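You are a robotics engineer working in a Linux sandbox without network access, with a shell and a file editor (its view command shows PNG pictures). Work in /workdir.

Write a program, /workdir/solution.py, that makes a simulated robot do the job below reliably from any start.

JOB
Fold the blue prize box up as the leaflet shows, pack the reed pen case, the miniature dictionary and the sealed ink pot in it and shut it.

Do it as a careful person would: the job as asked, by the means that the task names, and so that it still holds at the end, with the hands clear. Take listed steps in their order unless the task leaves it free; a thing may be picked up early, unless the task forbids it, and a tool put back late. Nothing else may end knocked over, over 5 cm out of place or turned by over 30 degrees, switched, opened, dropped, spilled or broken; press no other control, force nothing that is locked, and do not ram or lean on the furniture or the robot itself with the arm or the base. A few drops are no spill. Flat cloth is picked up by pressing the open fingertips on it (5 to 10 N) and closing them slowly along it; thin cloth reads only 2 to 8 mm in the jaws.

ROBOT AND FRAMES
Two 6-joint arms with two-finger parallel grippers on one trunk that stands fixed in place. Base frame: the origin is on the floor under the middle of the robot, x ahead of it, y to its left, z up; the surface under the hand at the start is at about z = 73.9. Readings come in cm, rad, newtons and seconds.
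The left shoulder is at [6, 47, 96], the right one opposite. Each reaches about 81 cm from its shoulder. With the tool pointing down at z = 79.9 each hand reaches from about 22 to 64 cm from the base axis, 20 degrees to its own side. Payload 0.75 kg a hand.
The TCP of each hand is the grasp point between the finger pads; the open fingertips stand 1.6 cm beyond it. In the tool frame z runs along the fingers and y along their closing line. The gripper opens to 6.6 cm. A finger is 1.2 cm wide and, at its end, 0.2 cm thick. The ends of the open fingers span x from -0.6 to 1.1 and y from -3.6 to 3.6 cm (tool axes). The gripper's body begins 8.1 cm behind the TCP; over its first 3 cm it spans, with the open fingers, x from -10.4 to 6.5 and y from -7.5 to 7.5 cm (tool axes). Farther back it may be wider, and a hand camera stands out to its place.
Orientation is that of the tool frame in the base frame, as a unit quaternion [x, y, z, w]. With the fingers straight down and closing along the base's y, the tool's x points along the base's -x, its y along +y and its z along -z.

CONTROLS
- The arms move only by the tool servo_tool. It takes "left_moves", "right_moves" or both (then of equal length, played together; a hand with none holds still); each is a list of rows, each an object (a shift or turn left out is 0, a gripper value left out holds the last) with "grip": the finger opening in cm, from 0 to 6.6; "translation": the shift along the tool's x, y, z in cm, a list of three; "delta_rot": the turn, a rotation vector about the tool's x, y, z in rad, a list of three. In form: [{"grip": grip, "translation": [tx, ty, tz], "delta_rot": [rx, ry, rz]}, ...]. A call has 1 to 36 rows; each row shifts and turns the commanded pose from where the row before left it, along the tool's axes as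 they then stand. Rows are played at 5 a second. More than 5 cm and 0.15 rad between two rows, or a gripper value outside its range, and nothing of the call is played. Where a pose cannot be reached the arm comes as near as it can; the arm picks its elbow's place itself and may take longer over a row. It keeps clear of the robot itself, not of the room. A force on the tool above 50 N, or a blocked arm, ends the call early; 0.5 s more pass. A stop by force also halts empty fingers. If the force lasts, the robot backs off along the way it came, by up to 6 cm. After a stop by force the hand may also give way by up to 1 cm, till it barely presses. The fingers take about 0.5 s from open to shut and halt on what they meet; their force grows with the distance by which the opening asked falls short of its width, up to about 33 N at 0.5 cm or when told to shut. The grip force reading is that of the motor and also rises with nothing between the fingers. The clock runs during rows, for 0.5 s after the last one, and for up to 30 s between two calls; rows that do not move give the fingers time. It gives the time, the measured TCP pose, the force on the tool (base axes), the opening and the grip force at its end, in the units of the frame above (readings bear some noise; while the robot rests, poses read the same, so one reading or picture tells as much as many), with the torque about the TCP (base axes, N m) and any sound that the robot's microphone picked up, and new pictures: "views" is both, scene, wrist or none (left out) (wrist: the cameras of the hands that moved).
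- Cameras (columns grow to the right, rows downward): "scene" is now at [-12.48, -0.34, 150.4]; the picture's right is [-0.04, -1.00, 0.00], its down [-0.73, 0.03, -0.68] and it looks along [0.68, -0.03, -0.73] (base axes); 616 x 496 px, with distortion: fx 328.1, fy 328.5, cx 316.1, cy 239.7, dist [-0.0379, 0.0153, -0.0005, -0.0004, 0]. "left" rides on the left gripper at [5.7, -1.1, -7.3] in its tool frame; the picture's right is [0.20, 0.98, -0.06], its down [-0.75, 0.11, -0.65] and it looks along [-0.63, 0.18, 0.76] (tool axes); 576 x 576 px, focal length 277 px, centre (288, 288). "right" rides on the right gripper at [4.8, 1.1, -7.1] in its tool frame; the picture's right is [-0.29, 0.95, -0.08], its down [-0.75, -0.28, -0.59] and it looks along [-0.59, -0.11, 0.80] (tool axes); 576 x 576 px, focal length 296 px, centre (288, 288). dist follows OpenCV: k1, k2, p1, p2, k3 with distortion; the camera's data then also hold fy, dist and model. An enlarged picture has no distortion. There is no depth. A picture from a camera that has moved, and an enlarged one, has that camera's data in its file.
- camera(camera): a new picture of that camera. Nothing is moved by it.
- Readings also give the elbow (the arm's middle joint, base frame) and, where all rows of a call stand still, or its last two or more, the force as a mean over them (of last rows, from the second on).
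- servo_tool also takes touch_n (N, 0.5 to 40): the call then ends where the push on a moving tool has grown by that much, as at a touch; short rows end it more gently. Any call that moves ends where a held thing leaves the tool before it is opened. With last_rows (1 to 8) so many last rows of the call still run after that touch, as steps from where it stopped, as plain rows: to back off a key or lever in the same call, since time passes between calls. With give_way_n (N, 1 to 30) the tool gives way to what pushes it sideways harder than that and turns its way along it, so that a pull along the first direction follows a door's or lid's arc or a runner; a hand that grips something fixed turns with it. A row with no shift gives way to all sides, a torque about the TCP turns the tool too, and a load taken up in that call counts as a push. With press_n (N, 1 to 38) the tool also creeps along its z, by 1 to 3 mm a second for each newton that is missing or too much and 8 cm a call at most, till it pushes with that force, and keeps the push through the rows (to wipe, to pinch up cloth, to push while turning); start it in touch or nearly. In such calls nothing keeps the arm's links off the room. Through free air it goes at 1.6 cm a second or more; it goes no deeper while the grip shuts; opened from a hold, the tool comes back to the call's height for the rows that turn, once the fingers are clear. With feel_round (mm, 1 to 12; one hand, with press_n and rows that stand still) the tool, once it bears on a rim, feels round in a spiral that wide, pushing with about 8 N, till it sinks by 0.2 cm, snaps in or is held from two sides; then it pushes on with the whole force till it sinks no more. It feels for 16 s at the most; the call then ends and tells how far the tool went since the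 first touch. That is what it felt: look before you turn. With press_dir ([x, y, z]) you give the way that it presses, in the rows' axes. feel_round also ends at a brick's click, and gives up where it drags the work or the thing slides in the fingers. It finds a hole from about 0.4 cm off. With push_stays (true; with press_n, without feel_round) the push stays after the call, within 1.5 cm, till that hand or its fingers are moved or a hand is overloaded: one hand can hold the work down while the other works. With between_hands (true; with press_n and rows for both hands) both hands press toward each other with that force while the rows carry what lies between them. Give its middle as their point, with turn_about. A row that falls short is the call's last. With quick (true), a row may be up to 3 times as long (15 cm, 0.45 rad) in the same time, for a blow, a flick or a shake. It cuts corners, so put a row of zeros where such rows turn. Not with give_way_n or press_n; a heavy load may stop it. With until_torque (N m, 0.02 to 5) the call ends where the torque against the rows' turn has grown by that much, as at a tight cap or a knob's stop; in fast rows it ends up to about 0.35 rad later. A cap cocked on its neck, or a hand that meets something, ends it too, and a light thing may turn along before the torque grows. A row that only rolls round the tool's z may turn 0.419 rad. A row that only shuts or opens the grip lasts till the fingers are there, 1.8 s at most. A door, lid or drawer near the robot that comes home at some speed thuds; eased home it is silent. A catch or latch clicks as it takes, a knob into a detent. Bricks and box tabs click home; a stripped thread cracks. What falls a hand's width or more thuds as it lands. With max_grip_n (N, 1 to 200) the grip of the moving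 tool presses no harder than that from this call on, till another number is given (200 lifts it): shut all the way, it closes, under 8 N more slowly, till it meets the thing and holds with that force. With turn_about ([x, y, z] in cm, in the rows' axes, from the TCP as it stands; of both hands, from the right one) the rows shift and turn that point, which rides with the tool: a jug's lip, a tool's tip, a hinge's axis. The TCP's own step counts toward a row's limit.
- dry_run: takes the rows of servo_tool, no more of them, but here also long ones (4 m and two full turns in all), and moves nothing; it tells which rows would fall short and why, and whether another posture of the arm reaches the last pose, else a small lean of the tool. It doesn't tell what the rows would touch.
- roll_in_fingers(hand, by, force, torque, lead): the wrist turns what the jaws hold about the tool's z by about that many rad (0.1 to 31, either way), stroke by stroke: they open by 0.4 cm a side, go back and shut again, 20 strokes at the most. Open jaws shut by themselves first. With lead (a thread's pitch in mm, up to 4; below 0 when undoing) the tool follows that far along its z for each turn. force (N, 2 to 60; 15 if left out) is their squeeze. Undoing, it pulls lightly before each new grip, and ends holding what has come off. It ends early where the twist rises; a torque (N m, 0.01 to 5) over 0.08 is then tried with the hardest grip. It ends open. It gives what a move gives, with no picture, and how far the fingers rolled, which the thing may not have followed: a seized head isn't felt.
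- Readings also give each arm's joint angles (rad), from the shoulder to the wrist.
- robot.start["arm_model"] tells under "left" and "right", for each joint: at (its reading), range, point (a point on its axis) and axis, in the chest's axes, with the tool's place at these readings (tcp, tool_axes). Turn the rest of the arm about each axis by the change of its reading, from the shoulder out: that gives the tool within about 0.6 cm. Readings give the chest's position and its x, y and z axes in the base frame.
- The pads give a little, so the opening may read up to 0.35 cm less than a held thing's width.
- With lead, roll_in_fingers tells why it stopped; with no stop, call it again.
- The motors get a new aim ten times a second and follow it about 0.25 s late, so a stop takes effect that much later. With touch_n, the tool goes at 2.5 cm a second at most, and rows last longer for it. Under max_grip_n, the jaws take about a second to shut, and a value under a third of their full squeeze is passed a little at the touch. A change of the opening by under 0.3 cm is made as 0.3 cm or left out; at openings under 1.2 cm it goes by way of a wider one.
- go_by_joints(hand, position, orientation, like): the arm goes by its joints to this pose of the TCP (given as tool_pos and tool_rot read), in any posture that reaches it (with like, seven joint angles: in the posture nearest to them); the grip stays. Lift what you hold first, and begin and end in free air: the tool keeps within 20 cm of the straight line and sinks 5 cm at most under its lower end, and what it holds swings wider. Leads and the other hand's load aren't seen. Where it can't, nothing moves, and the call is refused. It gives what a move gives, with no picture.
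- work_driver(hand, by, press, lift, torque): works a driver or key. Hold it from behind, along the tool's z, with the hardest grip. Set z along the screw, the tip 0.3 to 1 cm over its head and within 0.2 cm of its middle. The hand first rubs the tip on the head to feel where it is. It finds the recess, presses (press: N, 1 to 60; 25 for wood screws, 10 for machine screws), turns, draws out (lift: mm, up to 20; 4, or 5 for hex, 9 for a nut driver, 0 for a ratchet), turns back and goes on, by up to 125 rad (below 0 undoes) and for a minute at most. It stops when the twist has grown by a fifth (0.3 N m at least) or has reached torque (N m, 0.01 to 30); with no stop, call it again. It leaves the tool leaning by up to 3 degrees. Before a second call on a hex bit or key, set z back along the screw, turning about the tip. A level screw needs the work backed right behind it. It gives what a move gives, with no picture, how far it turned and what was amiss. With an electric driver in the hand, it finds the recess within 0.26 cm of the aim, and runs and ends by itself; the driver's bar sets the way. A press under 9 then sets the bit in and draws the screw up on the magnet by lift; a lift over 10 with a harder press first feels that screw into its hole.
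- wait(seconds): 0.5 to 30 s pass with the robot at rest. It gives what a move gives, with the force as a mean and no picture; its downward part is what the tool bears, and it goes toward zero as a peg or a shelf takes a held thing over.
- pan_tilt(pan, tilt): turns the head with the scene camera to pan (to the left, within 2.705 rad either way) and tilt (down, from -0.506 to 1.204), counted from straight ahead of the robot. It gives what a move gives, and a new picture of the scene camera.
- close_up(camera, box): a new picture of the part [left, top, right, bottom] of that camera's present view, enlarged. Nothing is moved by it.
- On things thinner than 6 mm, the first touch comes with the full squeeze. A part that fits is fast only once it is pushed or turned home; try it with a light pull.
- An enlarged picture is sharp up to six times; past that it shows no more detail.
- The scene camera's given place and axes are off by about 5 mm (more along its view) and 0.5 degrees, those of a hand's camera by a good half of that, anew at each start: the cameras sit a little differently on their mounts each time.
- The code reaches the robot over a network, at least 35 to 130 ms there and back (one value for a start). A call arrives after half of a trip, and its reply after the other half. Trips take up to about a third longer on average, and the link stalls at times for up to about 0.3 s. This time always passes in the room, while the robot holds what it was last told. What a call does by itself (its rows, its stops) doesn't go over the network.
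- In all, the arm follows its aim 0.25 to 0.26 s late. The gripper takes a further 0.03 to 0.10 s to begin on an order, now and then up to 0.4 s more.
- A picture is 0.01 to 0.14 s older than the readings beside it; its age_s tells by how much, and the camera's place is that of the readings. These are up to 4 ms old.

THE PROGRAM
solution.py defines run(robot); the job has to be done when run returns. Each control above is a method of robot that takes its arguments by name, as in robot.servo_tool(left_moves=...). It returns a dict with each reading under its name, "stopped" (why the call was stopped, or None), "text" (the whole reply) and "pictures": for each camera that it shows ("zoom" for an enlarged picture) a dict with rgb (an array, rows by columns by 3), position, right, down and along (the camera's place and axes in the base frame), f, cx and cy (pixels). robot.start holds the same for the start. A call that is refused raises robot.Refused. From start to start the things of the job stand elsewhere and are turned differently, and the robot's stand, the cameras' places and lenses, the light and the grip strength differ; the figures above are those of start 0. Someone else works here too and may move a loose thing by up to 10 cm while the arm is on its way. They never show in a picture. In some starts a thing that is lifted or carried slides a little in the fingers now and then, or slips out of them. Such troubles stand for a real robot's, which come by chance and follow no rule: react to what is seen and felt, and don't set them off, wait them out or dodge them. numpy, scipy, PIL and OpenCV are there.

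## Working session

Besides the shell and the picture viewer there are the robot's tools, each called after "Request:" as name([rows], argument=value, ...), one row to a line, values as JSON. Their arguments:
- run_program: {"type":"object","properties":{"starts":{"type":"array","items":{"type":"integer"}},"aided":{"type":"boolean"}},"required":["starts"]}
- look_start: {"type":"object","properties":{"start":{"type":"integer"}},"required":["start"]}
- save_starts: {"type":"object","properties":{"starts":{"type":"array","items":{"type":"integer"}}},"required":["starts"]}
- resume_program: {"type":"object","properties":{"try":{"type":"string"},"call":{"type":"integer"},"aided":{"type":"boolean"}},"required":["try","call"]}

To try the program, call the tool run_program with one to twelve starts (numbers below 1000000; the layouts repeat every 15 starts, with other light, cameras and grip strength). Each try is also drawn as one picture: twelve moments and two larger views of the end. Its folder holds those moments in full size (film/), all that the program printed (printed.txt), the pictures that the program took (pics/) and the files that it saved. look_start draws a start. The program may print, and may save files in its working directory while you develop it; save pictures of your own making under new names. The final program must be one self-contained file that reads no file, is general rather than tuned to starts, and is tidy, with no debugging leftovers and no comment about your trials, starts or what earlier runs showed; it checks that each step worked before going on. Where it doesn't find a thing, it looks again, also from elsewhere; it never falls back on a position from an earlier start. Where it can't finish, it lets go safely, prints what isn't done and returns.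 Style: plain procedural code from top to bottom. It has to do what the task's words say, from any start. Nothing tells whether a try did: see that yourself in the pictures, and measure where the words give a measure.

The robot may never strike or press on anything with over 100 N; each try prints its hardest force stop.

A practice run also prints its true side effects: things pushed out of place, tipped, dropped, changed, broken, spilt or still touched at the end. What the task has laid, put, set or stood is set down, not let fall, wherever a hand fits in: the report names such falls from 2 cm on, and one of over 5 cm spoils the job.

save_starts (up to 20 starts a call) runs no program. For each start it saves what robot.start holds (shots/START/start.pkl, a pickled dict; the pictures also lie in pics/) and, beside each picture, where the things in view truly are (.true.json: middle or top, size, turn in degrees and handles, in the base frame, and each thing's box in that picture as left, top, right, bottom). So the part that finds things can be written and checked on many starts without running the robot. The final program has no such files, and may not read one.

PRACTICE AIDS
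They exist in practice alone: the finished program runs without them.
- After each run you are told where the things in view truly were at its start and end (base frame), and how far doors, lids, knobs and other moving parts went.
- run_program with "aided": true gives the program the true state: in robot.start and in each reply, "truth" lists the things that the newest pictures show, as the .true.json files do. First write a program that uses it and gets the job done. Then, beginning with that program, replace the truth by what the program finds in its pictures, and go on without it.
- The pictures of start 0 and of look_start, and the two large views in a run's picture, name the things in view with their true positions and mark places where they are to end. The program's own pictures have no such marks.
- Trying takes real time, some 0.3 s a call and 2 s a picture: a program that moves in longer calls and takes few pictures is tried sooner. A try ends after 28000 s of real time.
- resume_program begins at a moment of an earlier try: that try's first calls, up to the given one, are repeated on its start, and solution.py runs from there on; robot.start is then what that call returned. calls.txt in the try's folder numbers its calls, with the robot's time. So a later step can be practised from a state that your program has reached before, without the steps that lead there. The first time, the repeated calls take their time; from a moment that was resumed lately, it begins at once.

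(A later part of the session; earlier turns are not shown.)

```bash
cd /workdir && cat dev/model.py dev/kin.py dev/ctl.py
```

```text
import re
from itertools import product

import cv2
import numpy as np
from scipy.ndimage import binary_opening, maximum_filter
from scipy.optimize import least_squares
from scipy.spatial.transform import Rotation as Rot

X, Y, Z = np.eye(3)


# ---------------------------------------------------------------- poses

def rotm(w):
    return cv2.Rodrigues(np.asarray(w, float))[0]


def rotv(R):
    return Rot.from_matrix(R).as_rotvec()


def rz(a):
    c, s = np.cos(a), np.sin(a)
    return np.array([[c, -s, 0], [s, c, 0], [0, 0, 1.]])


def ry(a):
    c, s = np.cos(a), np.sin(a)
    return np.array([[c, 0, s], [0, 1., 0], [-s, 0, c]])


def pose(R=None, p=(0, 0, 0)):
    T = np.eye(4)
    T[:3, 3] = p
    if R is not None:
        T[:3, :3] = R
    return T


def inv(T):
    return pose(T[:3, :3].T, -T[:3, :3].T @ T[:3, 3])


def apply(T, P):
    return np.asarray(P, float) @ T[:3, :3].T + T[:3, 3]


def nudge(x):
    return pose(rotm(x[3:6]), x[:3])


def gap(A, B):
    return np.r_[A[:3, 3] - B[:3, 3], rotv(A[:3, :3] @ B[:3, :3].T)]


def unit(v):
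    return v / (np.linalg.norm(v, axis=-1, keepdims=True) + 1e-12)


def yaw_of(T):
    return np.degrees(np.arctan2(T[1, 0], T[0, 0]))


def sin(deg):
    return np.sin(np.radians(deg))


def cos(deg):
    return np.cos(np.radians(deg))


# ---------------------------------------------------------------- the box
# Box frame: origin in the middle of the floor's card, x to the far side, y to the lid, z up.

HALF = 0.15


def mirrored(half):
    return half + [(-u, v) for u, v in half[::-1]]


def make_panels():
    """name: (parent, point of the crease, direction of the crease, outline on the flat blank)"""
    panels = {
        'floor': (None, None, None, mirrored([(8.65, -6.65), (8.65, 6.65)])),
        'front': ('floor', (0, -6.65), (-1, 0), mirrored([(8.79, -10.97), (8.79, -6.65)])),
        'top': ('front', (0, -10.97), (-1, 0), mirrored([(8.39, -11.64), (8.39, -10.97)])),
        'inner': ('top', (0, -11.64), (-1, 0), mirrored([(8.07, -15.76), (8.39, -11.64)])),
        'back': ('floor', (0, 6.65), (1, 0), mirrored([(8.66, 6.65), (8.66, 10.95)])),
        'lid': ('back', (0, 10.95), (1, 0), mirrored([(8.3, 10.95), (8.3, 23.25)])),
        'flap': ('lid', (0, 23.25), (1, 0), mirrored([(7.77, 23.25), (6.56, 26.78)]))}
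    for s, side in ((1, 'far'), (-1, 'near')):
        for name, parent, point, axis, outline in (
                (side, 'floor', (s * 8.65, 0), (0, -s), [(8.65, -6.33), (12.97, -6.33), (12.97, 6.33), (8.65, 6.33)]),
                (side + '_fe', side, (0, -6.33), (-1, 0),
                 [(9.0, -11.92), (11.78, -11.92), (12.78, -9.93), (12.78, -6.33), (9.0, -6.33)]),
                (side + '_be', side, (0, 6.33), (1, 0),
                 [(9.0, 6.33), (12.78, 6.33), (12.78, 9.37), (11.78, 11.37), (9.0, 11.37)]),
                (side + '_wing', 'lid', (s * 8.22, 0), (0, -s),
                 [(8.22, 11.6), (9.0, 11.8), (9.72, 12.35), (10.7, 13.52), (11.72, 15.45), (11.72, 21.27), (8.22, 22.66)])):
            panels[name] = (parent, point, axis, [(s * u, v) for u, v in outline][::s])
    return panels


PANELS = make_panels()
NAMES = list(PANELS)
HINGES = NAMES[1:]


def prism(outline, low, high):
    """Planes (n, d) with n.p + d <= 0 inside; the two faces come first."""
    a = np.array(outline, float)
    e = np.roll(a, -1, 0) - a
    n = unit(np.c_[e[:, 1], -e[:, 0]])
    planes = np.r_[[[0, 0, 1, -high], [0, 0, -1, low]], np.c_[n, 0 * a[:, 0], -(n * a).sum(1)]]
    return np.r_[planes, np.repeat(planes[-1:], 10 - len(planes), 0)]


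SOLIDS = np.array([prism(PANELS[n][3], -HALF, HALF) for n in NAMES])


def make_rims(step=0.4):
    """Points along the panels' borders on both faces (panel, place, direction), and which planes of SOLIDS are blue."""
    rows, blue = [], np.ones(SOLIDS.shape[:2], bool)
    for i, name in enumerate(NAMES):
        outline = np.c_[PANELS[name][3], np.zeros(len(PANELS[name][3]))]
        for j, (a, b) in enumerate(zip(outline, np.roll(outline, -1, 0))):
            count, d = int(np.linalg.norm(b - a) / step), unit(b - a)
            blue[i, j + 2] = (SOLIDS @ np.r_[(a + b) / 2 + 0.1 * np.cross(d, Z), 1] <= 0).all(1).any()
            for t in (np.arange(count) + .5) / max(count, 1):
                p = a + t * (b - a)
                tab = 0.41 * (name == 'inner' and p[1] < -15 and 3.05 < abs(p[0]) < 6.45)
                rows += [np.r_[i, p + [0, -tab, z], d] for z in (HALF, -HALF)]
    rows = np.array(rows)
    return rows[:, 0].astype(int), rows[:, 1:4], rows[:, 4:], blue


RIM_PANEL, RIM_POINT, RIM_ALONG, BLUE = make_rims()


def hangs_on(name, hinge):
    return name is not None and (name == hinge or hangs_on(PANELS[name][0], hinge))


CARRIED = {h: np.array([hangs_on(n, h) for n in NAMES]) for h in NAMES}


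def frames(angles):
    """Each panel's move from the flat blank, for crease angles in degrees."""
    F = {'floor': np.eye(4)}
    for name in HINGES:
        parent, point, axis, _ = PANELS[name]
        R, p = rotm(np.radians(angles.get(name, 0)) * np.array([*axis, 0.])), np.array([*point, 0.])
        F[name] = F[parent] @ pose(R, p - R @ p)
    return F


def corners(B, angles, names=NAMES):
    F = frames(angles)
    return np.concatenate([apply(B @ F[n], np.c_[PANELS[n][3], np.zeros(len(PANELS[n][3]))]) for n in names])


from model import *
# ---------------------------------------------------------------- the arms

SIDE = {'left': 1, 'right': -1}
LOW = np.array([-3.054, -1.815, 0.035, -3.054, -1.833, -3.054])
HIGH = np.array([3.054, 1.222, 3.107, 3.054, 2.199, 3.054])
LINKS = np.array([[0, 0, 0], [5.96, 0, 30], [0, 0, 20], [0, 0, 10], [0, 0, 10.47], [0, 0, 9.5]])
WEIGHTS = np.array([0, 0.078, 0.032, 0.04, 0.04, 0.03])
STIFFNESS = np.array([190, 265, 227, 78, 37, 10.4])
TIP = pose(None, [0.3, 0, 1.78])


def shoulder(h):
    return np.array([6., 47 * SIDE[h], 96])


def chain(h, q):
    """The tool's pose, the joints' axes and points, and gravity's torque on each joint."""
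    R, p, axes, points = np.eye(3), shoulder(h), [], []
    for j in range(6):
        pitch = j in (1, 2, 4)
        axes.append(R[:, 1 if pitch else 2])
        points.append(p)
        R = R @ (ry(q[j]) if pitch else rz(q[j]))
        p = p + R @ LINKS[j]
    axes, points = np.array(axes), np.array(points)
    middles = (points + np.r_[points[1:], [p]]) / 2
    levers = np.array([WEIGHTS[j:] @ (middles[j:] - points[j]) for j in range(6)])
    return pose(R, p), axes, points, axes[:, 1] * levers[:, 0] - axes[:, 0] * levers[:, 1]


def fk(h, q):
    return chain(h, q)[0]


def spare(h, tip):
    """How much farther out the wrist could go for this pose of the fingertips."""
    w = apply(tip, [-0.3, 0, -21.75]) - shoulder(h)
    farthest = 30.1 + np.sqrt(max(900 - (w[2] - 5.4) ** 2, 0)) if w[2] < 5.4 else np.sqrt(60.3 ** 2 - w[2] ** 2)
    return farthest - 0.4 - np.hypot(*w[:2])


def ik(h, T, like=None):
    upper, kink = np.hypot(5.96, 30), np.arctan2(5.96, 30)
    w = apply(T, [0, 0, -19.97]) - shoulder(h)
    bend = np.arccos(np.clip((w @ w - upper ** 2 - 900) / (60 * upper), -1, 1))
    waist = np.arctan2(w[1], w[0])
    lift = np.arctan2(np.hypot(*w[:2]), w[2]) - np.arctan2(30 * np.sin(bend), upper + 30 * np.cos(bend)) - kink
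    M = (rz(waist) @ ry(lift + bend + kink)).T @ T[:3, :3]
    q = np.array([waist, lift, bend + kink, np.arctan2(M[1, 2], M[0, 2]), np.arccos(np.clip(M[2, 2], -1, 1)),
                  np.arctan2(M[2, 1], -M[2, 0])])
    if like is None:
        return q
    ways = [like + (v - like + np.pi) % (2 * np.pi) - np.pi for v in (q, q * [1, 1, 1, 1, -1, 1] + [0, 0, 0, np.pi, 0, np.pi])]
    return min(ways, key=lambda v: abs(v - like).sum())


def joints(reply, h):
    s = -SIDE[h]
    return np.array(reply[h + '_joint angles'])[[0, 1, 3, 4, 5, 6]] * [s, 1, 1, s, 1, s]


def read_tool(reply, h):
    return pose(Rot.from_quat(reply[h + '_tool_rot']).as_matrix(), reply[h + '_tool_pos'])


def joint_errors(h, q, errors):
    """errors: six zero offsets, then the sag of shoulder, elbow and wrist under load, then the last joint's play."""
    load = chain(h, q)[3]
    return errors[:6] + load * errors[[6, 6, 7, 8, 8, 8]] + np.r_[np.zeros(5), errors[9] * np.tanh(10 * fk(h, q)[2, 1])]


def true_tool(reply, h, errors):
    q = joints(reply, h)
    T = fk(h, q + joint_errors(h, q, errors))
    T[:3, 3] += np.array(reply[h + '_tool_pos']) - fk(h, q)[:3, 3]
    return T


def aim(heading, lean, roll=0):
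    """Fingers leaning from straight down toward a heading; at roll 0 they close level, the camera underneath."""
    return rz(np.radians(heading)) @ ry(np.radians(180 - lean)) @ rz(np.radians(roll))


from see import *
# ---------------------------------------------------------------- moving

S = {}
ARM = {}
RESTS = ((29, 42, 100, 0), (38, 36, 108, -20), (26, 24, 104, -40))


def begin(robot):
    S.update(robot=robot, reply=robot.start, scene=np.eye(4), card={}, angles=dict.fromkeys(HINGES, 0), things={}, moved={}, extra={},
             locked={}, clicks=0)
    S['box'] = pose(None, 74 * Z)
    for h in SIDE:
        T = read_tool(robot.start, h)
        ARM[h] = dict(errors=np.zeros(10), command=T, goal=T @ TIP, q=joints(robot.start, h), way=np.zeros(6, int),
                      trim=np.zeros(6), grip=robot.start[h + '_width'], views=[], run=np.zeros(6), push=np.zeros(3), load=None, post=None,
                      lag=np.radians([[0] * 6, [0.17, 0.5, 0.6, 0.17, 0.1, 0.2], [-0.17, -1.3, -0.2, -0.17, -0.3, -0.2]]),
                      mount=inv(T) @ cam_pose(robot.start['pictures'][h]))


def tip_of(h):
    return true_tool(S['reply'], h, ARM[h]['errors']) @ TIP


def width_of(h):
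    return S['reply'][h + '_width']


def lag_scale(h, q):
    return np.array([1, np.clip(chain(h, q)[3][1] / 6.5, 0.3, 1.4), 1, 1, 1, 1])


def reachable(h, tip, margin=0.):
    """The same pose, drawn toward the shoulder as far as the arm needs."""
    inward = unit((shoulder(h) - apply(tip, [-0.3, 0, -21.75])) * [1, 1, 0])
    return pose(None, inward * max(0, margin - spare(h, tip))) @ tip


def key(tip, grip=None, push=(0, 0, 0)):
    """A waypoint: the fingertips' pose, the opening, and the force they are to exert there."""
    return tip, grip, np.array(push, float)


def as_key(point):
    return point if isinstance(point, tuple) else key(point)


def command_for(h, goal, grip, push):
    """The command for a true pose of the fingertips; it leads each joint by what its friction holds back."""
    arm = ARM[h]
    q = ik(h, reachable(h, goal) @ inv(TIP), arm['q'] + arm['errors'][:6])
    _, axes, points, _ = chain(h, q)
    q += np.cross(axes, goal[:3, 3] - points) @ push / 100 / STIFFNESS - joint_errors(h, q, arm['errors'])
    way = np.where(abs(q - arm['q']) > 3e-4, np.sign(q - arm['q']), arm['way']).astype(int)
    arm['trim'] *= (way == arm['way']) * np.exp(-abs(q - arm['q']) / 0.1)
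    arm['run'] = np.where(way == arm['way'], arm['run'], 0) + abs(q - arm['q'])
    arm.update(q=q, way=way, goal=goal, grip=grip, push=push, post=None)
    lead = arm['lag'][way, range(6)] * lag_scale(h, q) + arm['trim']
    return fk(h, np.clip(q + lead, LOW + 0.005, HIGH - 0.005)), grip


def between(A, B, t):
    return pose(A[:3, :3] @ rotm(t * rotv(A[:3, :3].T @ B[:3, :3])), A[:3, 3] + t * (B[:3, 3] - A[:3, 3]))


def shares(spans, step, turn):
    count = max(max(1, np.ceil(np.linalg.norm(d[:3]) / step), np.ceil(np.linalg.norm(d[3:]) / turn)) for d in spans)
    return np.arange(1, count + 1) / count


def row_to(h, T, grip):
    step = inv(ARM[h]['command']) @ T
    ARM[h]['command'] = T
    return {'translation': step[:3, 3].tolist(), 'delta_rot': rotv(step[:3, :3]).tolist(), 'grip': float(grip)}


def send(commands, **options):
    """Plays commands; card that gives way between the jaws reads as a lost hold, which is no reason to stop."""
    moments = list(zip(*commands.values()))
    while moments:
        rows, played = {h: [] for h in commands}, []
        for i, moment in enumerate(moments):
            parts = shares([gap(T, ARM[h]['command']) for h, (T, _) in zip(rows, moment)], 4.9, 0.147)
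            if len(played) + len(parts) > 36:
                break
            played += [i + (t == 1) for t in parts]
            for h, (T, grip) in zip(rows, moment):
                start = ARM[h]['command']
                rows[h] += [row_to(h, between(start, T, t), grip) for t in parts]
        S['reply'] = reply = S['robot'].servo_tool(**{h + '_moves': r for h, r in rows.items()}, **options)
        S['clicks'] += reply['text'].count('click')
        done = played[-1]
        if reply['stopped'] or 'out of reach' in reply['text']:
            lost = 'held thing' in reply['text']
            harmless = lost and all(ARM[h]['load'] is None for h in rows)
            for h in SIDE:
                ARM[h].update(command=read_tool(reply, h), load=None if lost else ARM[h]['load'])
                if h not in rows or not harmless:
                    ARM[h].update(goal=tip_of(h), q=joints(reply, h), way=np.zeros(6, int), trim=np.zeros(6), push=np.zeros(3), post=None)
            if not harmless:
                raise RuntimeError(reply['stopped'] or 'a pose is out of reach')
            row = re.search(r'row (\d+)', reply['text'])
            done = max(1, played[min(int(row[1]), len(played)) - 1] - 1) if row else done
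        moments = moments[done:]


def move(paths, step=2.5, turn=0.11, within=None, **options):
    """Moves fingertips through poses or waypoints, both hands in time with each other."""
    rows = {h: [] for h in paths}
    for i in range(max(map(len, paths.values()))):
        legs = {h: as_key(path[min(i, len(path) - 1)]) for h, path in paths.items()}
        parts = shares([gap(leg[0], ARM[h]['goal']) for h, leg in legs.items()], step, turn)
        for h, (goal, grip, push) in legs.items():
            start, before, grip = ARM[h]['goal'], ARM[h]['push'], ARM[h]['grip'] if grip is None else grip
            rows[h] += [command_for(h, between(start, goal, t), grip, before + t * (push - before)) for t in parts]
    send(rows, **options)
    if within:
        settle(list(paths), within)


def settle(hands, within):
    """In free air: learns the joints' lag and works the rest of the error off."""
    for attempt in range(4):
        rows = {}
        for h in hands:
            arm = ARM[h]
            error = arm['q'] - joints(S['reply'], h)
            if attempt == 0:
                learn = 0.35 * np.clip(error, -0.01, 0.01) * (arm['run'] > 0.03)
                arm['lag'][arm['way'], range(6)] += learn / lag_scale(h, arm['q'])
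                arm['trim'] -= learn
            if np.linalg.norm(gap(arm['goal'], tip_of(h))[:3]) > within:
                off = abs(error) * [50, 50, 35, 15, 20, 4] > 0.4 * within
                way = np.where(off, np.sign(error), arm['way']).astype(int)
                arm['trim'] = np.clip(np.where(way == arm['way'], arm['trim'] + 0.9 * error * off, 0), -0.015, 0.015)
                arm['way'] = way
                rows[h] = [command_for(h, arm['goal'], arm['grip'], arm['push'])]
        if not rows:
            break
        send(rows)


def insist(h, limit, within=0.15):
    """Against a load: pushes harder, up to a limit, till the fingertips are where they should be."""
    arm = ARM[h]
    for _ in range(3):
        error = gap(arm['goal'], tip_of(h))[:3]
        if np.linalg.norm(error) < within or np.linalg.norm(arm['push']) > limit - 0.1:
            break
        _, axes, points, _ = chain(h, arm['q'])
        J = np.cross(axes, arm['goal'][:3, 3] - points)
        push = arm['push'] + np.linalg.solve(J.T / STIFFNESS @ J / 100, error)
        move({h: [key(arm['goal'], push=push * min(1, limit / np.linalg.norm(push)))]})


def wait(seconds):
    S['reply'] = S['robot'].wait(seconds=seconds)


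def raised(tip, height):
    return pose(tip[:3, :3], [*tip[:2, 3], max(tip[2, 3], S['box'][2, 3] + height)])


def leaned(h, tip, axis=None, margin=1.8):
    """The pose turned about the fingertips, as little as brings the wrist within easy reach."""
    inward = np.cross(Z, unit((shoulder(h) - tip[:3, 3]) * [1, 1, 0]))
    axis = inward if axis is None else axis * (axis @ inward)
    for a in np.radians(np.arange(0, 32, 0.5)):
        turned = pose(rotm(a * axis) @ tip[:3, :3], tip[:3, 3])
        if spare(h, turned) >= margin:
            break
    return turned


def clear_height():
    return max(8, corners(np.eye(4), S['angles'])[:, 2].max() + 3)


def travel(goals, height=None, within=0.25):
    """Takes any push off, then goes up, across and down to waypoints."""
    paths, height = {}, height or clear_height()
    for h, (goal, grip, _) in goals.items():
        here, push = ARM[h]['goal'], ARM[h]['push']
        ease = [key(here, push=k * push) for k in (0.6, 0.3, 0, 0)] + [pose(None, Z) @ here] if push.any() else []
        a, b = (ik(h, reachable(h, raised(tip, height)) @ inv(TIP)) for tip in (here, goal))
        way = [raised(fk(h, a + t * (b - a)) @ TIP, height) for t in np.linspace(0, 1, 5)]
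        paths[h] = ease + way[:1] + [key(tip, grip) for tip in way[1:] + [goal]]
    move(paths, step=3, turn=0.14, within=within)


def rest(hands=SIDE, place=RESTS[0]):
    x, y, z, heading = place
    goals = {h: key(pose(aim(heading * SIDE[h], 0), [x, y * SIDE[h], z]), 6.6) for h in hands if ARM[h]['post'] != place}
    if goals:
        travel(goals, within=9)
    for h in hands:
        ARM[h]['post'] = place
```

```bash
cd /workdir && cat dev/see.py dev/calib.py
```

```text
from kin import *
# ---------------------------------------------------------------- pictures

def cam_pose(pic):
    R = np.stack([pic['right'], pic['down'], pic['along']], 1)
    return pose(Rot.from_matrix(R).as_matrix(), pic['position'])


def project(pic, Q):
    depth = np.maximum(Q[..., 2], 0.1)
    x, y = Q[..., 0] / depth, Q[..., 1] / depth
    if pic.get('dist') is not None:
        k1, k2, p1, p2, k3 = pic['dist']
        r = x * x + y * y
        g = 1 + r * (k1 + r * (k2 + r * k3))
        x, y = x * g + 2 * p1 * x * y + p2 * (r + 2 * x * x), y * g + p1 * (r + 2 * y * y) + 2 * p2 * x * y
    return np.stack([pic['cx'] + pic['f'] * x - .5, pic['cy'] + pic.get('fy', pic['f']) * y - .5], -1)


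def rays(pic, uv):
    """Rays of a picture without distortion, scaled to depth 1."""
    return np.concatenate([(uv + .5 - [pic['cx'], pic['cy']]) / pic['f'], np.ones_like(uv[..., :1])], -1)


def on_level(pic, uv, z):
    ray = rays(pic, uv) @ pic['pose'][:3, :3].T
    return pic['pose'][:3, 3] + ray * (z - pic['pose'][2, 3]) / ray[..., 2:]


def sample(image, uv):
    return cv2.remap(image, uv[..., 0].astype('f4'), uv[..., 1].astype('f4'), cv2.INTER_LINEAR,
                     borderMode=cv2.BORDER_REPLICATE)


def in_view(pic, uv, margin=3):
    return (uv > margin).all(-1) & (uv < np.array(pic['rgb'].shape[1::-1]) - 1 - margin).all(-1)


def edge_normals(pic, Q, along):
    uv = project(pic, Q)
    t = unit(project(pic, Q + 0.01 * along) - uv)
    return uv, np.stack([t[:, 1], -t[:, 0]], 1)


def pixel_slopes(pic, Q, normal):
    uv = project(pic, Q)
    return np.stack([((project(pic, Q + 1e-3 * e) - uv) * normal).sum(1) * 1e3 for e in np.eye(3)], 1)


def placed(planes, T):
    n = planes[..., :3] @ T[:3, :3].T
    return np.concatenate([n, (planes[..., 3] - n @ T[:3, 3])[..., None]], -1)


def cast(solids, ray):
    """First hit of rays from the origin on convex solids: depth, solid (-1 for none), plane."""
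    solids = solids.astype('f4')
    slope = (solids[..., :3].reshape(-1, 3) @ ray.T.astype('f4')).reshape(*solids.shape[:2], -1) + 1e-9
    t = -solids[..., 3:] / slope
    enter = np.where(slope < 0, t, -1e9)
    near = enter.max(1)
    near[(near > np.where(slope > 0, t, 1e9).min(1)) | (near < 0)] = 1e9
    first, k = near.argmin(0), np.arange(len(ray))
    depth = near[first, k]
    return depth, np.where(depth < 1e8, first, -1), enter[first, :, k].argmax(1)


def blue_ratio(rgb):
    return (rgb[..., 2] - rgb[..., 0]) / (rgb[..., 2] + rgb[..., 0] + 12)


def prepare(pic, card=None):
    """Adds how much each pixel looks like the blue card; card is the card's blue ratio in this camera."""
    pic['soft'] = cv2.GaussianBlur(pic['rgb'].astype('f4'), (0, 0), 0.7)
    ratio = blue_ratio(pic['soft'])
    if card is None:
        bluish = ratio[ratio > 0.12]
        card = np.percentile(bluish, 70) if len(bluish) > 100 else 0.35
    pic['card'] = card
    pic['blue'] = np.clip((ratio / card - 0.3) / 0.45, 0, 1) * (pic['soft'][..., 2] > 0.9 * pic['soft'][..., 1])
    pic['linear'] = pic['soft'][..., 2] - 0.6 * pic['soft'][..., 0]
    return pic


def box_solids(T, angles):
    return np.array([placed(s, T @ f) for s, f in zip(SOLIDS, frames(angles).values())])


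def box_edges(pic, T, angles, hidden):
    """Edges that part blue from not blue, for a box at T in the camera's frame."""
    solids = np.array([*box_solids(T, angles), *hidden])
    G = np.array([T @ f for f in frames(angles).values()])[RIM_PANEL]
    Q = np.einsum('nij,nj->ni', G[:, :3, :3], RIM_POINT) + G[:, :3, 3]
    uv, normal = edge_normals(pic, Q, np.einsum('nij,nj->ni', G[:, :3, :3], RIM_ALONG))
    k = np.flatnonzero(in_view(pic, uv) & (Q[:, 2] > 2))
    k = k[cast(solids, Q[k] / Q[k, 2:])[0] > Q[k, 2] - 0.03]
    sides = []
    for s in (-1.2, 1.2):
        _, solid, plane = cast(solids, Q[k] / Q[k, 2:] + np.c_[s * normal[k] / pic['f'], np.zeros(len(k))])
        sides.append(np.where(solid >= len(NAMES), 9, (solid >= 0) & BLUE[solid % len(NAMES), plane]))
    sign = sides[0] - sides[1]
    return k[abs(sign) == 1], sign[abs(sign) == 1]


def peak(strength, offsets):
    """Sub-pixel place and height of the highest point of each row."""
    k, i = np.clip(strength.argmax(1), 3, strength.shape[1] - 4), np.arange(len(strength))
    near = np.stack([strength[i, k + j] for j in range(-3, 4)], 1)
    w = np.maximum(near - 0.3 * near.max(1, keepdims=True), 1e-9)
    return offsets[k] + (offsets[1] - offsets[0]) * (w @ np.arange(-3, 4)) / w.sum(1), near.max(1)


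def robust_step(J, e, scale, prior, pull):
    x = np.zeros(J.shape[1])
    for _ in range(8):
        w = 1 / (1 + ((e - J @ x) / scale) ** 2) / (3 * scale) ** 2
        info = (J.T * w) @ J
        x = np.linalg.solve(info + prior, (J.T * w) @ e + prior @ pull)
    return x, info


def fit_box(pic, T, angles, loose, hinges=(), hidden=(), reaches=(12, 8, 5, 3, 2)):
    """Fits the box's pose in the camera (loose: its six spreads) and some crease angles to the card's edges."""
    angles = dict(angles)
    prior = np.diag(1 / np.r_[loose, [0.3] * len(hinges)] ** 2)
    total = np.zeros(len(prior))
    for reach in reaches:
        k, sign = box_edges(pic, T, angles, hidden)
        if len(k) < 8:
            return dict(T=T, angles=angles, count=0, share=0, info=0 * prior)
        F = frames(angles)
        G = np.array(list(F.values()))[RIM_PANEL[k]]
        P = np.einsum('nij,nj->ni', G[:, :3, :3], RIM_POINT[k]) + G[:, :3, 3]
        uv, normal = edge_normals(pic, apply(T, P), np.einsum('nij,nj->ni', G[:, :3, :3], RIM_ALONG[k]) @ T[:3, :3].T)
        normal *= sign[:, None]
        s = np.arange(-reach - 2.5, reach + 2.6, 0.5)
        line = uv[:, None] + s[:, None] * normal[:, None]
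        blue, linear = sample(pic['blue'], line), sample(pic['linear'], line)
        s = s[2:-2]
        e, strength = peak((blue[:, :-4] - blue[:, 4:]) * (1 - 0.3 * (s / s[-1]) ** 2), s)
        e = peak((linear[:, :-4] - linear[:, 4:]) * (abs(s - e[:, None]) < 2.6), s)[0]
        ok = strength > 0.35
        g = pixel_slopes(pic, apply(T, P), normal) @ T[:3, :3]
        J = [g, np.cross(P, g)]
        for h in hinges:
            axis, point = F[h][:3, :2] @ PANELS[h][2], apply(F[h], [*PANELS[h][1], 0])
            J.append((CARRIED[h][RIM_PANEL[k]] * (np.cross(axis, P - point) * g).sum(1))[:, None])
        J = np.hstack(J)
        x, info = robust_step(J[ok], e[ok], reach / 5, prior, -total)
        total += x
        T = T @ nudge(x)
        for h, a in zip(hinges, x[6:]):
            angles[h] = angles.get(h, 0) + np.degrees(a)
    good = ok & (abs(e - J @ x) < 1.2)
    return dict(T=T, angles=angles, count=good.sum(), share=good.mean(), info=info, k=k, good=good, e=e - J @ x, g=g, ok=ok)


def pixel_grid(pic, stride, around=None):
    """Pixels at a stride, all over the picture or round some points of the camera's frame."""
    low, high = np.zeros(2), np.array(pic['rgb'].shape[1::-1]) - 1
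    if around is not None:
        uv = np.clip(project(pic, around), low, high)
        low, high = uv.min(0), uv.max(0)
    return np.stack(np.meshgrid(*(np.arange(a, b + 1, stride) for a, b in zip(low, high))), -1)


def search_pose(pic, B, angles, hidden, turns):
    """The box slid and turned on the table to where its blue covers the picture's best."""
    view, uv = inv(pic['pose']), pixel_grid(pic, 4)
    ray = rays(pic, uv).reshape(-1, 3)
    blue = (sample(cv2.blur(pic['blue'], (3, 3)), uv) - 0.5) * (cast(np.array(hidden), ray)[1] < 0).reshape(uv.shape[:2])
    middle, best = project(pic, (view @ B)[:3, 3]), (-np.inf, B)
    for turn in turns:
        turned = B @ pose(rz(np.radians(turn)))
        _, solid, plane = cast(box_solids(view @ turned, angles), ray)
        shape = ((solid >= 0) & BLUE[solid, plane]).reshape(blue.shape)
        score = cv2.matchTemplate(np.pad(blue, 40).astype('f4'), shape.astype('f4'), cv2.TM_CCORR)
        _, top, _, shift = cv2.minMaxLoc(score)
        if top > best[0]:
            best = (top, pose(turned[:3, :3], on_level(pic, middle + 4 * (np.array(shift) - 40), B[2, 3])))
    return best[1]


def search_angles(pic, T, angles, hidden, ranges):
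    """The angles within these ranges at which the box's blue covers the picture's well, each with what it gains."""
    moving, coarse = np.any([CARRIED[name] for name in ranges], 0), len(ranges)
    grid = [np.arange(low, high + 1, 3. * coarse - 1) for low, high in ranges.values()]
    tries = [{**angles, **dict(zip(ranges, values))} for values in product(*grid)] + [angles]
    names = [n for n, m in zip(NAMES, moving) if m]
    uv = pixel_grid(pic, 2.5 * coarse, np.concatenate([corners(T, a, names) for a in tries[::3] + tries[-2:]]))
    ray, blue = rays(pic, uv).reshape(-1, 3), sample(pic['blue'], uv).ravel() - 0.6
    behind, solid, plane = cast(box_solids(T, angles)[~moving], ray)
    rest = (solid >= 0) & BLUE[~moving][solid, plane]
    blue *= cast(np.array(hidden), ray)[1] < 0
    scores = []
    for a in tries:
        depth, solid, plane = cast(box_solids(T, a)[moving], ray)
        change = sum(abs(a[name] - angles[name]) for name in ranges)
        scores.append(coarse ** 2 * blue @ np.where(depth < behind, BLUE[moving][solid, plane], rest) - 0.05 * change)
    gains = np.reshape(scores[:-1], list(map(len, grid))) - scores[-1]
    return [(gains.flat[i], tries[i]) for i in np.flatnonzero(gains == maximum_filter(gains, 7))]


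def finger_rims(width):
    """Points and directions along the outline of both fingers as the hand's camera sees them, in the tool frame."""
    P, D = [], []
    y = width / 2 + 0.015
    for s in (-1, 1):
        for d in np.linspace(0.3, 3.8, 14):
            for start, way in (([-0.175, s * y, 1.78], [-0.353, s * 0.096, -1]), ([0.79, s * (y + 0.26), 1.78], [0.207, s * 0.422, -1])):
                P.append(np.array(start) + d * np.array(way))
                D.append(way)
        P += [[x, s * y, 1.78] for x in np.linspace(-0.02, 0.64, 8)]
        D += [X] * 8
    return np.array(P), np.array(D)


def fit_fingers(pics, M, width):
    """The tool's true pose in its camera (M as given), from the open fingers in some pictures."""
    P, D = finger_rims(width)
    pic = pics[0]
    uv, normal = edge_normals(pic, apply(M, P), D @ M[:3, :3].T)
    a = np.arange(-0.9, 0.91, 0.06)
    grid = np.stack(np.meshgrid(a, a, a[::2]), -1).reshape(-1, 1, 3)
    uv = project(pic, apply(M, P) + grid)
    score = sum(np.minimum(np.linalg.norm(sample(p['soft'], uv + 2 * normal) - sample(p['soft'], uv - 2 * normal), axis=-1), 50).sum(1)
                for p in pics[:3])
    total = np.r_[grid[score.argmax(), 0] @ M[:3, :3], 0, 0, 0]
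    prior = np.diag(1 / np.array([0.3] * 3 + [0.005] * 3) ** 2)
    for reach in (4, 2, 2):
        N = M @ nudge(total)
        uv, normal = edge_normals(pic, apply(N, P), D @ N[:3, :3].T)
        s = np.arange(-reach - 2.5, reach + 2.6, 0.5)
        lines = [sample(p['soft'], uv[:, None] + s[:, None] * normal[:, None]) for p in pics]
        e = peak(sum(np.linalg.norm(v[:, 4:] - v[:, :-4], axis=-1) for v in lines), s[2:-2])[0]
        g = pixel_slopes(pic, apply(N, P), normal) @ N[:3, :3]
        x, info = robust_step(np.c_[g, np.cross(P, g)], e, reach / 5, prior, -total)
        total += x
    return M @ nudge(total), info + prior


def hull(points):
    """Planes of a solid given as two rings of four corners."""
    p = np.array(points, float)
    planes = []
    for a, b, c in ((0, 1, 2), (4, 5, 6), (0, 1, 5), (1, 2, 6), (2, 3, 7), (3, 0, 4)):
        n = unit(np.cross(p[b] - p[a], p[c] - p[a]))
        n *= np.sign(n @ (p[a] - p.mean(0)))
        planes.append(np.r_[n, -(p @ n).max()])
    return np.array(planes + planes[-1:] * 4)


def ring(x0, x1, y0, y1, z):
    return [(x0, y0, z), (x1, y0, z), (x1, y1, z), (x0, y1, z)]


def finger_solids(width):
    y = width / 2
    return [hull(ring(-0.4, 1.0, s * (y - 0.2), s * (y + 0.45), 2) + ring(-2.9, 3.3, s * (y + 0.3), s * (y + 3.3), -5.5)) for s in (-1, 1)]


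from ctl import *
# ---------------------------------------------------------------- finding the blank, and the hands' true places

def scene_picture(points, margin=6):
    """An enlarged picture of the scene camera that holds these points."""
    uv = project(S['lens'], apply(inv(S['scene'] @ cam_pose(S['lens'])), points))
    middle, half = (uv.min(0) + uv.max(0)) / 2, np.maximum(np.ptp(uv, axis=0) / 2 + margin, [45, 36])
    box = np.clip(np.r_[middle - half, middle + half], 0, [616, 496] * 2)
    pic = S['robot'].close_up(camera='scene', box=[int(v) for v in box])['pictures']['zoom']
    pic['pose'] = S['scene'] @ cam_pose(pic)
    return prepare(pic, S['card'].get('scene'))


def hand_picture(h):
    pic = S['robot'].camera(camera=h)['pictures'][h]
    pic['pose'] = tip_of(h) @ inv(TIP) @ ARM[h]['mount']
    return prepare(pic, S['card'].get(h))


def arm_solids(h, tool=None, width=None):
    """Rough solids round the fingers, the gripper's body, both its cameras and the arm."""
    tool = tip_of(h) @ inv(TIP) if tool is None else tool
    parts = finger_solids(width_of(h) if width is None else width)
    for x0, x1, y0, y1, z0, z1 in HAND_BLOCKS:
        parts.append(hull(ring(x0, x1, y0, y1, z0) + ring(x0, x1, y0, y1, z1)))
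    parts = [placed(p, tool) for p in parts]
    points = chain(h, ik(h, tool))[2]
    for a, b, r in ((points[4], points[2], 4), (points[2], points[1], 6)):
        R = rotm(unit(np.cross(Z, b - a)) * np.arccos(unit(b - a)[2]))
        parts.append(placed(hull(ring(-r, r, -r, r, -3) + ring(-r, r, -r, r, np.linalg.norm(b - a))), pose(R, a)))
    return parts


HAND_BLOCKS = ((-2.9, 3.3, -3.4, 3.4, -4.5, -8.1), (-3.3, 3.3, -7.6, 7.6, -8, -11), (3, 7.5, -3.2, 3.2, -6.4, -9.6),
               (-13.5, -3, -3.2, 3.2, -8.5, -14.5), (-3.3, 3.3, -3.3, 3.3, -11, -22))


def hiding(pic, own=None):
    view = inv(pic['pose'])
    return [placed(p, view) for h in SIDE for p in arm_solids(h)[:2 if h == own else None]]


def top_view(pic, image, z, xs, ys):
    P = np.stack([*np.meshgrid(xs, ys, indexing='ij'), np.full((len(xs), len(ys)), z)], -1)
    uv = project(pic, apply(inv(pic['pose']), P))
    return sample(image, uv), in_view(pic, uv, 0)


def level(T, z):
    return pose(rz(np.radians(yaw_of(T))), [*T[:2, 3], z])


def apart(A, B):
    """How far two poses on the table differ, counting a turn at 12 cm from the middle."""
    return np.linalg.norm(gap(A, B) * [1, 1, 0, 0, 0, 12])


def search_blank(z):
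    """Where on the table the flat blank's outline covers the most blue."""
    xs, ys = np.arange(10, 80, 0.4), np.arange(-60, 55, 0.4)
    pic = scene_picture([[x, y, z] for x in (22, 72) for y in (-50, 45)])
    blue, seen = top_view(pic, pic['blue'], z, xs, ys)
    blue = ((blue - 0.5) * seen).astype('f4')
    best = (-np.inf, None)
    for yaw in np.radians(np.arange(-180, 180, 3)):
        shape = np.zeros((161, 161), 'u1')
        for name in NAMES:
            cv2.fillPoly(shape, [np.round((np.array(PANELS[name][3]) @ rz(yaw)[:2, :2].T)[:, ::-1] / 0.4 + 80).astype('i4')], 1)
        score = cv2.filter2D(blue, -1, 2. * shape - cv2.dilate(shape, np.ones((13, 13), 'u1')), borderType=cv2.BORDER_CONSTANT)
        i, j = np.unravel_index(score.argmax(), score.shape)
        if score[i, j] > best[0]:
            best = (score[i, j], pose(rz(yaw), [xs[i], ys[j], z]))
    return best[1]


def find_blank():
    """Finds the flat blank, and levels the scene camera by it."""
    S['reply'] = S['robot'].pan_tilt(pan=0, tilt=0.86)
    S['lens'] = {k: v for k, v in S['reply']['pictures']['scene'].items() if k != 'rgb'}
    for place in RESTS:
        rest(place=place)
        B = search_blank(S['box'][2, 3])
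        pic = scene_picture(corners(B, {}))
        fit = fit_box(pic, inv(pic['pose']) @ B, {}, [2, 2, 2, 0.01, 0.01, 0.1], hidden=hiding(pic), reaches=(20, 12, 8, 5, 3, 2, 2))
        if fit['share'] > 0.6:
            B = pic['pose'] @ fit['T']
            S['box'], S['card']['scene'] = level(B, B[2, 3]), pic['card']
            S['scene'] = S['box'] @ inv(B) @ S['scene']
            return True
    return False


def look(**ranges):
    """Finds the box anew, and the angles of the creases named, each within its range. Tells how far the box has moved."""
    before, loose = S['box'], [2, 2, 0.01, 0.001, 0.001, 0.1]
    for margin, turn in ((14, 9), (55, 45), (14, 9), (110, 90), (14, 9)):
        pic = scene_picture(corners(S['box'], S['angles']), margin)
        hidden, best = hiding(pic), [(0, S['angles'])]
        B = search_pose(pic, S['box'], S['angles'], hidden, range(-turn, turn + 1, 3))
        T = fit_box(pic, inv(pic['pose']) @ B, S['angles'], loose, hidden=hidden, reaches=(12, 7, 4, 2))['T']
        for names in [('back', 'lid')] + [[name] for name in ranges]:
            if set(names) <= set(ranges):
                found = [(score + gain, angles) for score, start in best
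                         for gain, angles in search_angles(pic, T, start, hidden, {name: ranges[name] for name in names})]
                best = sorted(found, key=lambda item: -item[0])[:3]
        fit = fit_box(pic, T, best[0][1], loose, list(ranges), hidden, reaches=(8, 5, 3, 2, 2))
        if fit['share'] > 0.45:
            last, S['box'] = S['box'], level(pic['pose'] @ fit['T'], before[2, 3])
            if turn == 9 and apart(last, S['box']) < 4.5:
                S['angles'] = fit['angles']
                return apart(before, S['box'])
    raise RuntimeError('the box is not to be made out')


def view_weight(fit):
    """Square root of a fit's information, with some doubt added about where the camera stood."""
    C = inv(fit['T'])
    lever = np.eye(6)
    lever[:3, 3:] = np.cross(np.eye(3), C[:3, 3])
    doubt = np.linalg.inv(fit['info'] + 1e-3 * np.eye(6)) + lever @ np.diag([0.04] * 3 + [0.0015] * 3) ** 2 @ lever.T
    return np.linalg.cholesky(np.linalg.inv(doubt)).T


def survey(h):
    """Views of the flat blank from several postures of an arm; they also show where its fingers are."""
    B, s, pics, views = S['box'], SIDE[h], [], []
    for heading, lean, roll, back, height in ((50, 5, 0, 4, 20), (5, 25, 40, 5, 14), (20, 20, -30, 8, 17), (60, 20, -55, 6, 13),
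                                              (100, 35, -30, 12, 10), (95, 20, 50, 6, 16)):
        R = aim(-s * heading, lean, s * roll)
        ahead = unit((R @ ARM[h]['mount'][:3, 2]) * [1, 1, 0])
        move({h: [reachable(h, pose(R, apply(B, [0, 4, height]) - back * ahead), 1.5)] * 2}, step=3.5, within=9)
        pic = hand_picture(h)
        fit = fit_box(pic, inv(pic['pose']) @ B, {}, [5] * 3 + [0.1] * 3, hidden=hiding(pic, h), reaches=(60, 40, 25, 15, 8, 5, 3, 2))
        pics.append(pic)
        if fit['count'] > 50 and fit['share'] > 0.5:
            views.append((S['reply'], inv(S['scene']) @ B, fit['T'], view_weight(fit)))
    S['card'][h] = np.median([p['card'] for p in pics])
    ARM[h]['fingers'] = fit_fingers(pics, inv(cam_pose(pic)) @ read_tool(S['reply'], h), width_of(h))
    rest([h])
    return views


def solve_arms():
    """Fits both arms' errors, their cameras' mounts and the scene camera's place to the views taken."""
    spread = np.r_[np.radians([1.6, 0.8, 1, 4, 2.2, 2, 0.03, 0.2, 0.4, 0.3]), [0.3] * 3, [0.005] * 3]

    def unpack(x):
        shift = S['box'] @ pose(rz(0.03 * x[3]), 1.5 * x[:3]) @ inv(S['box'])
        return shift, {h: x[4 + 16 * i:20 + 16 * i] * spread for i, h in enumerate(SIDE)}

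    def misfit(x):
        shift, values = unpack(x)
        out = [x[:14], x[20:30]]
        for h, v in values.items():
            M, info = ARM[h]['fingers']
            out.append(np.linalg.cholesky(info).T @ v[10:])
            for reply, blank, seen, weight in ARM[h]['views']:
                camera = true_tool(reply, h, v[:10]) @ inv(M @ nudge(v[10:]))
                out.append(weight @ gap(inv(camera @ seen) @ shift @ S['scene'] @ blank, np.eye(4)))
        return np.concatenate(out)

    shift, values = unpack(least_squares(misfit, np.zeros(36), loss='soft_l1', f_scale=3, max_nfev=25, ftol=1e-3).x)
    S.update(box=shift @ S['box'], scene=shift @ S['scene'])
    for h, v in values.items():
        arm = ARM[h]
        arm.update(errors=v[:10], mount=inv(arm['fingers'][0] @ nudge(v[10:])), goal=fk(h, arm['q'] + joint_errors(h, arm['q'], v[:10])) @ TIP)


def calibrate():
    rest()
    look()
    views = {h: survey(h) for h in SIDE}
    if look() > 0.3 or min(map(len, views.values())) < 4:
        return False
    for h in SIDE:
        ARM[h]['views'] += views[h]
    solve_arms()
    return True
```

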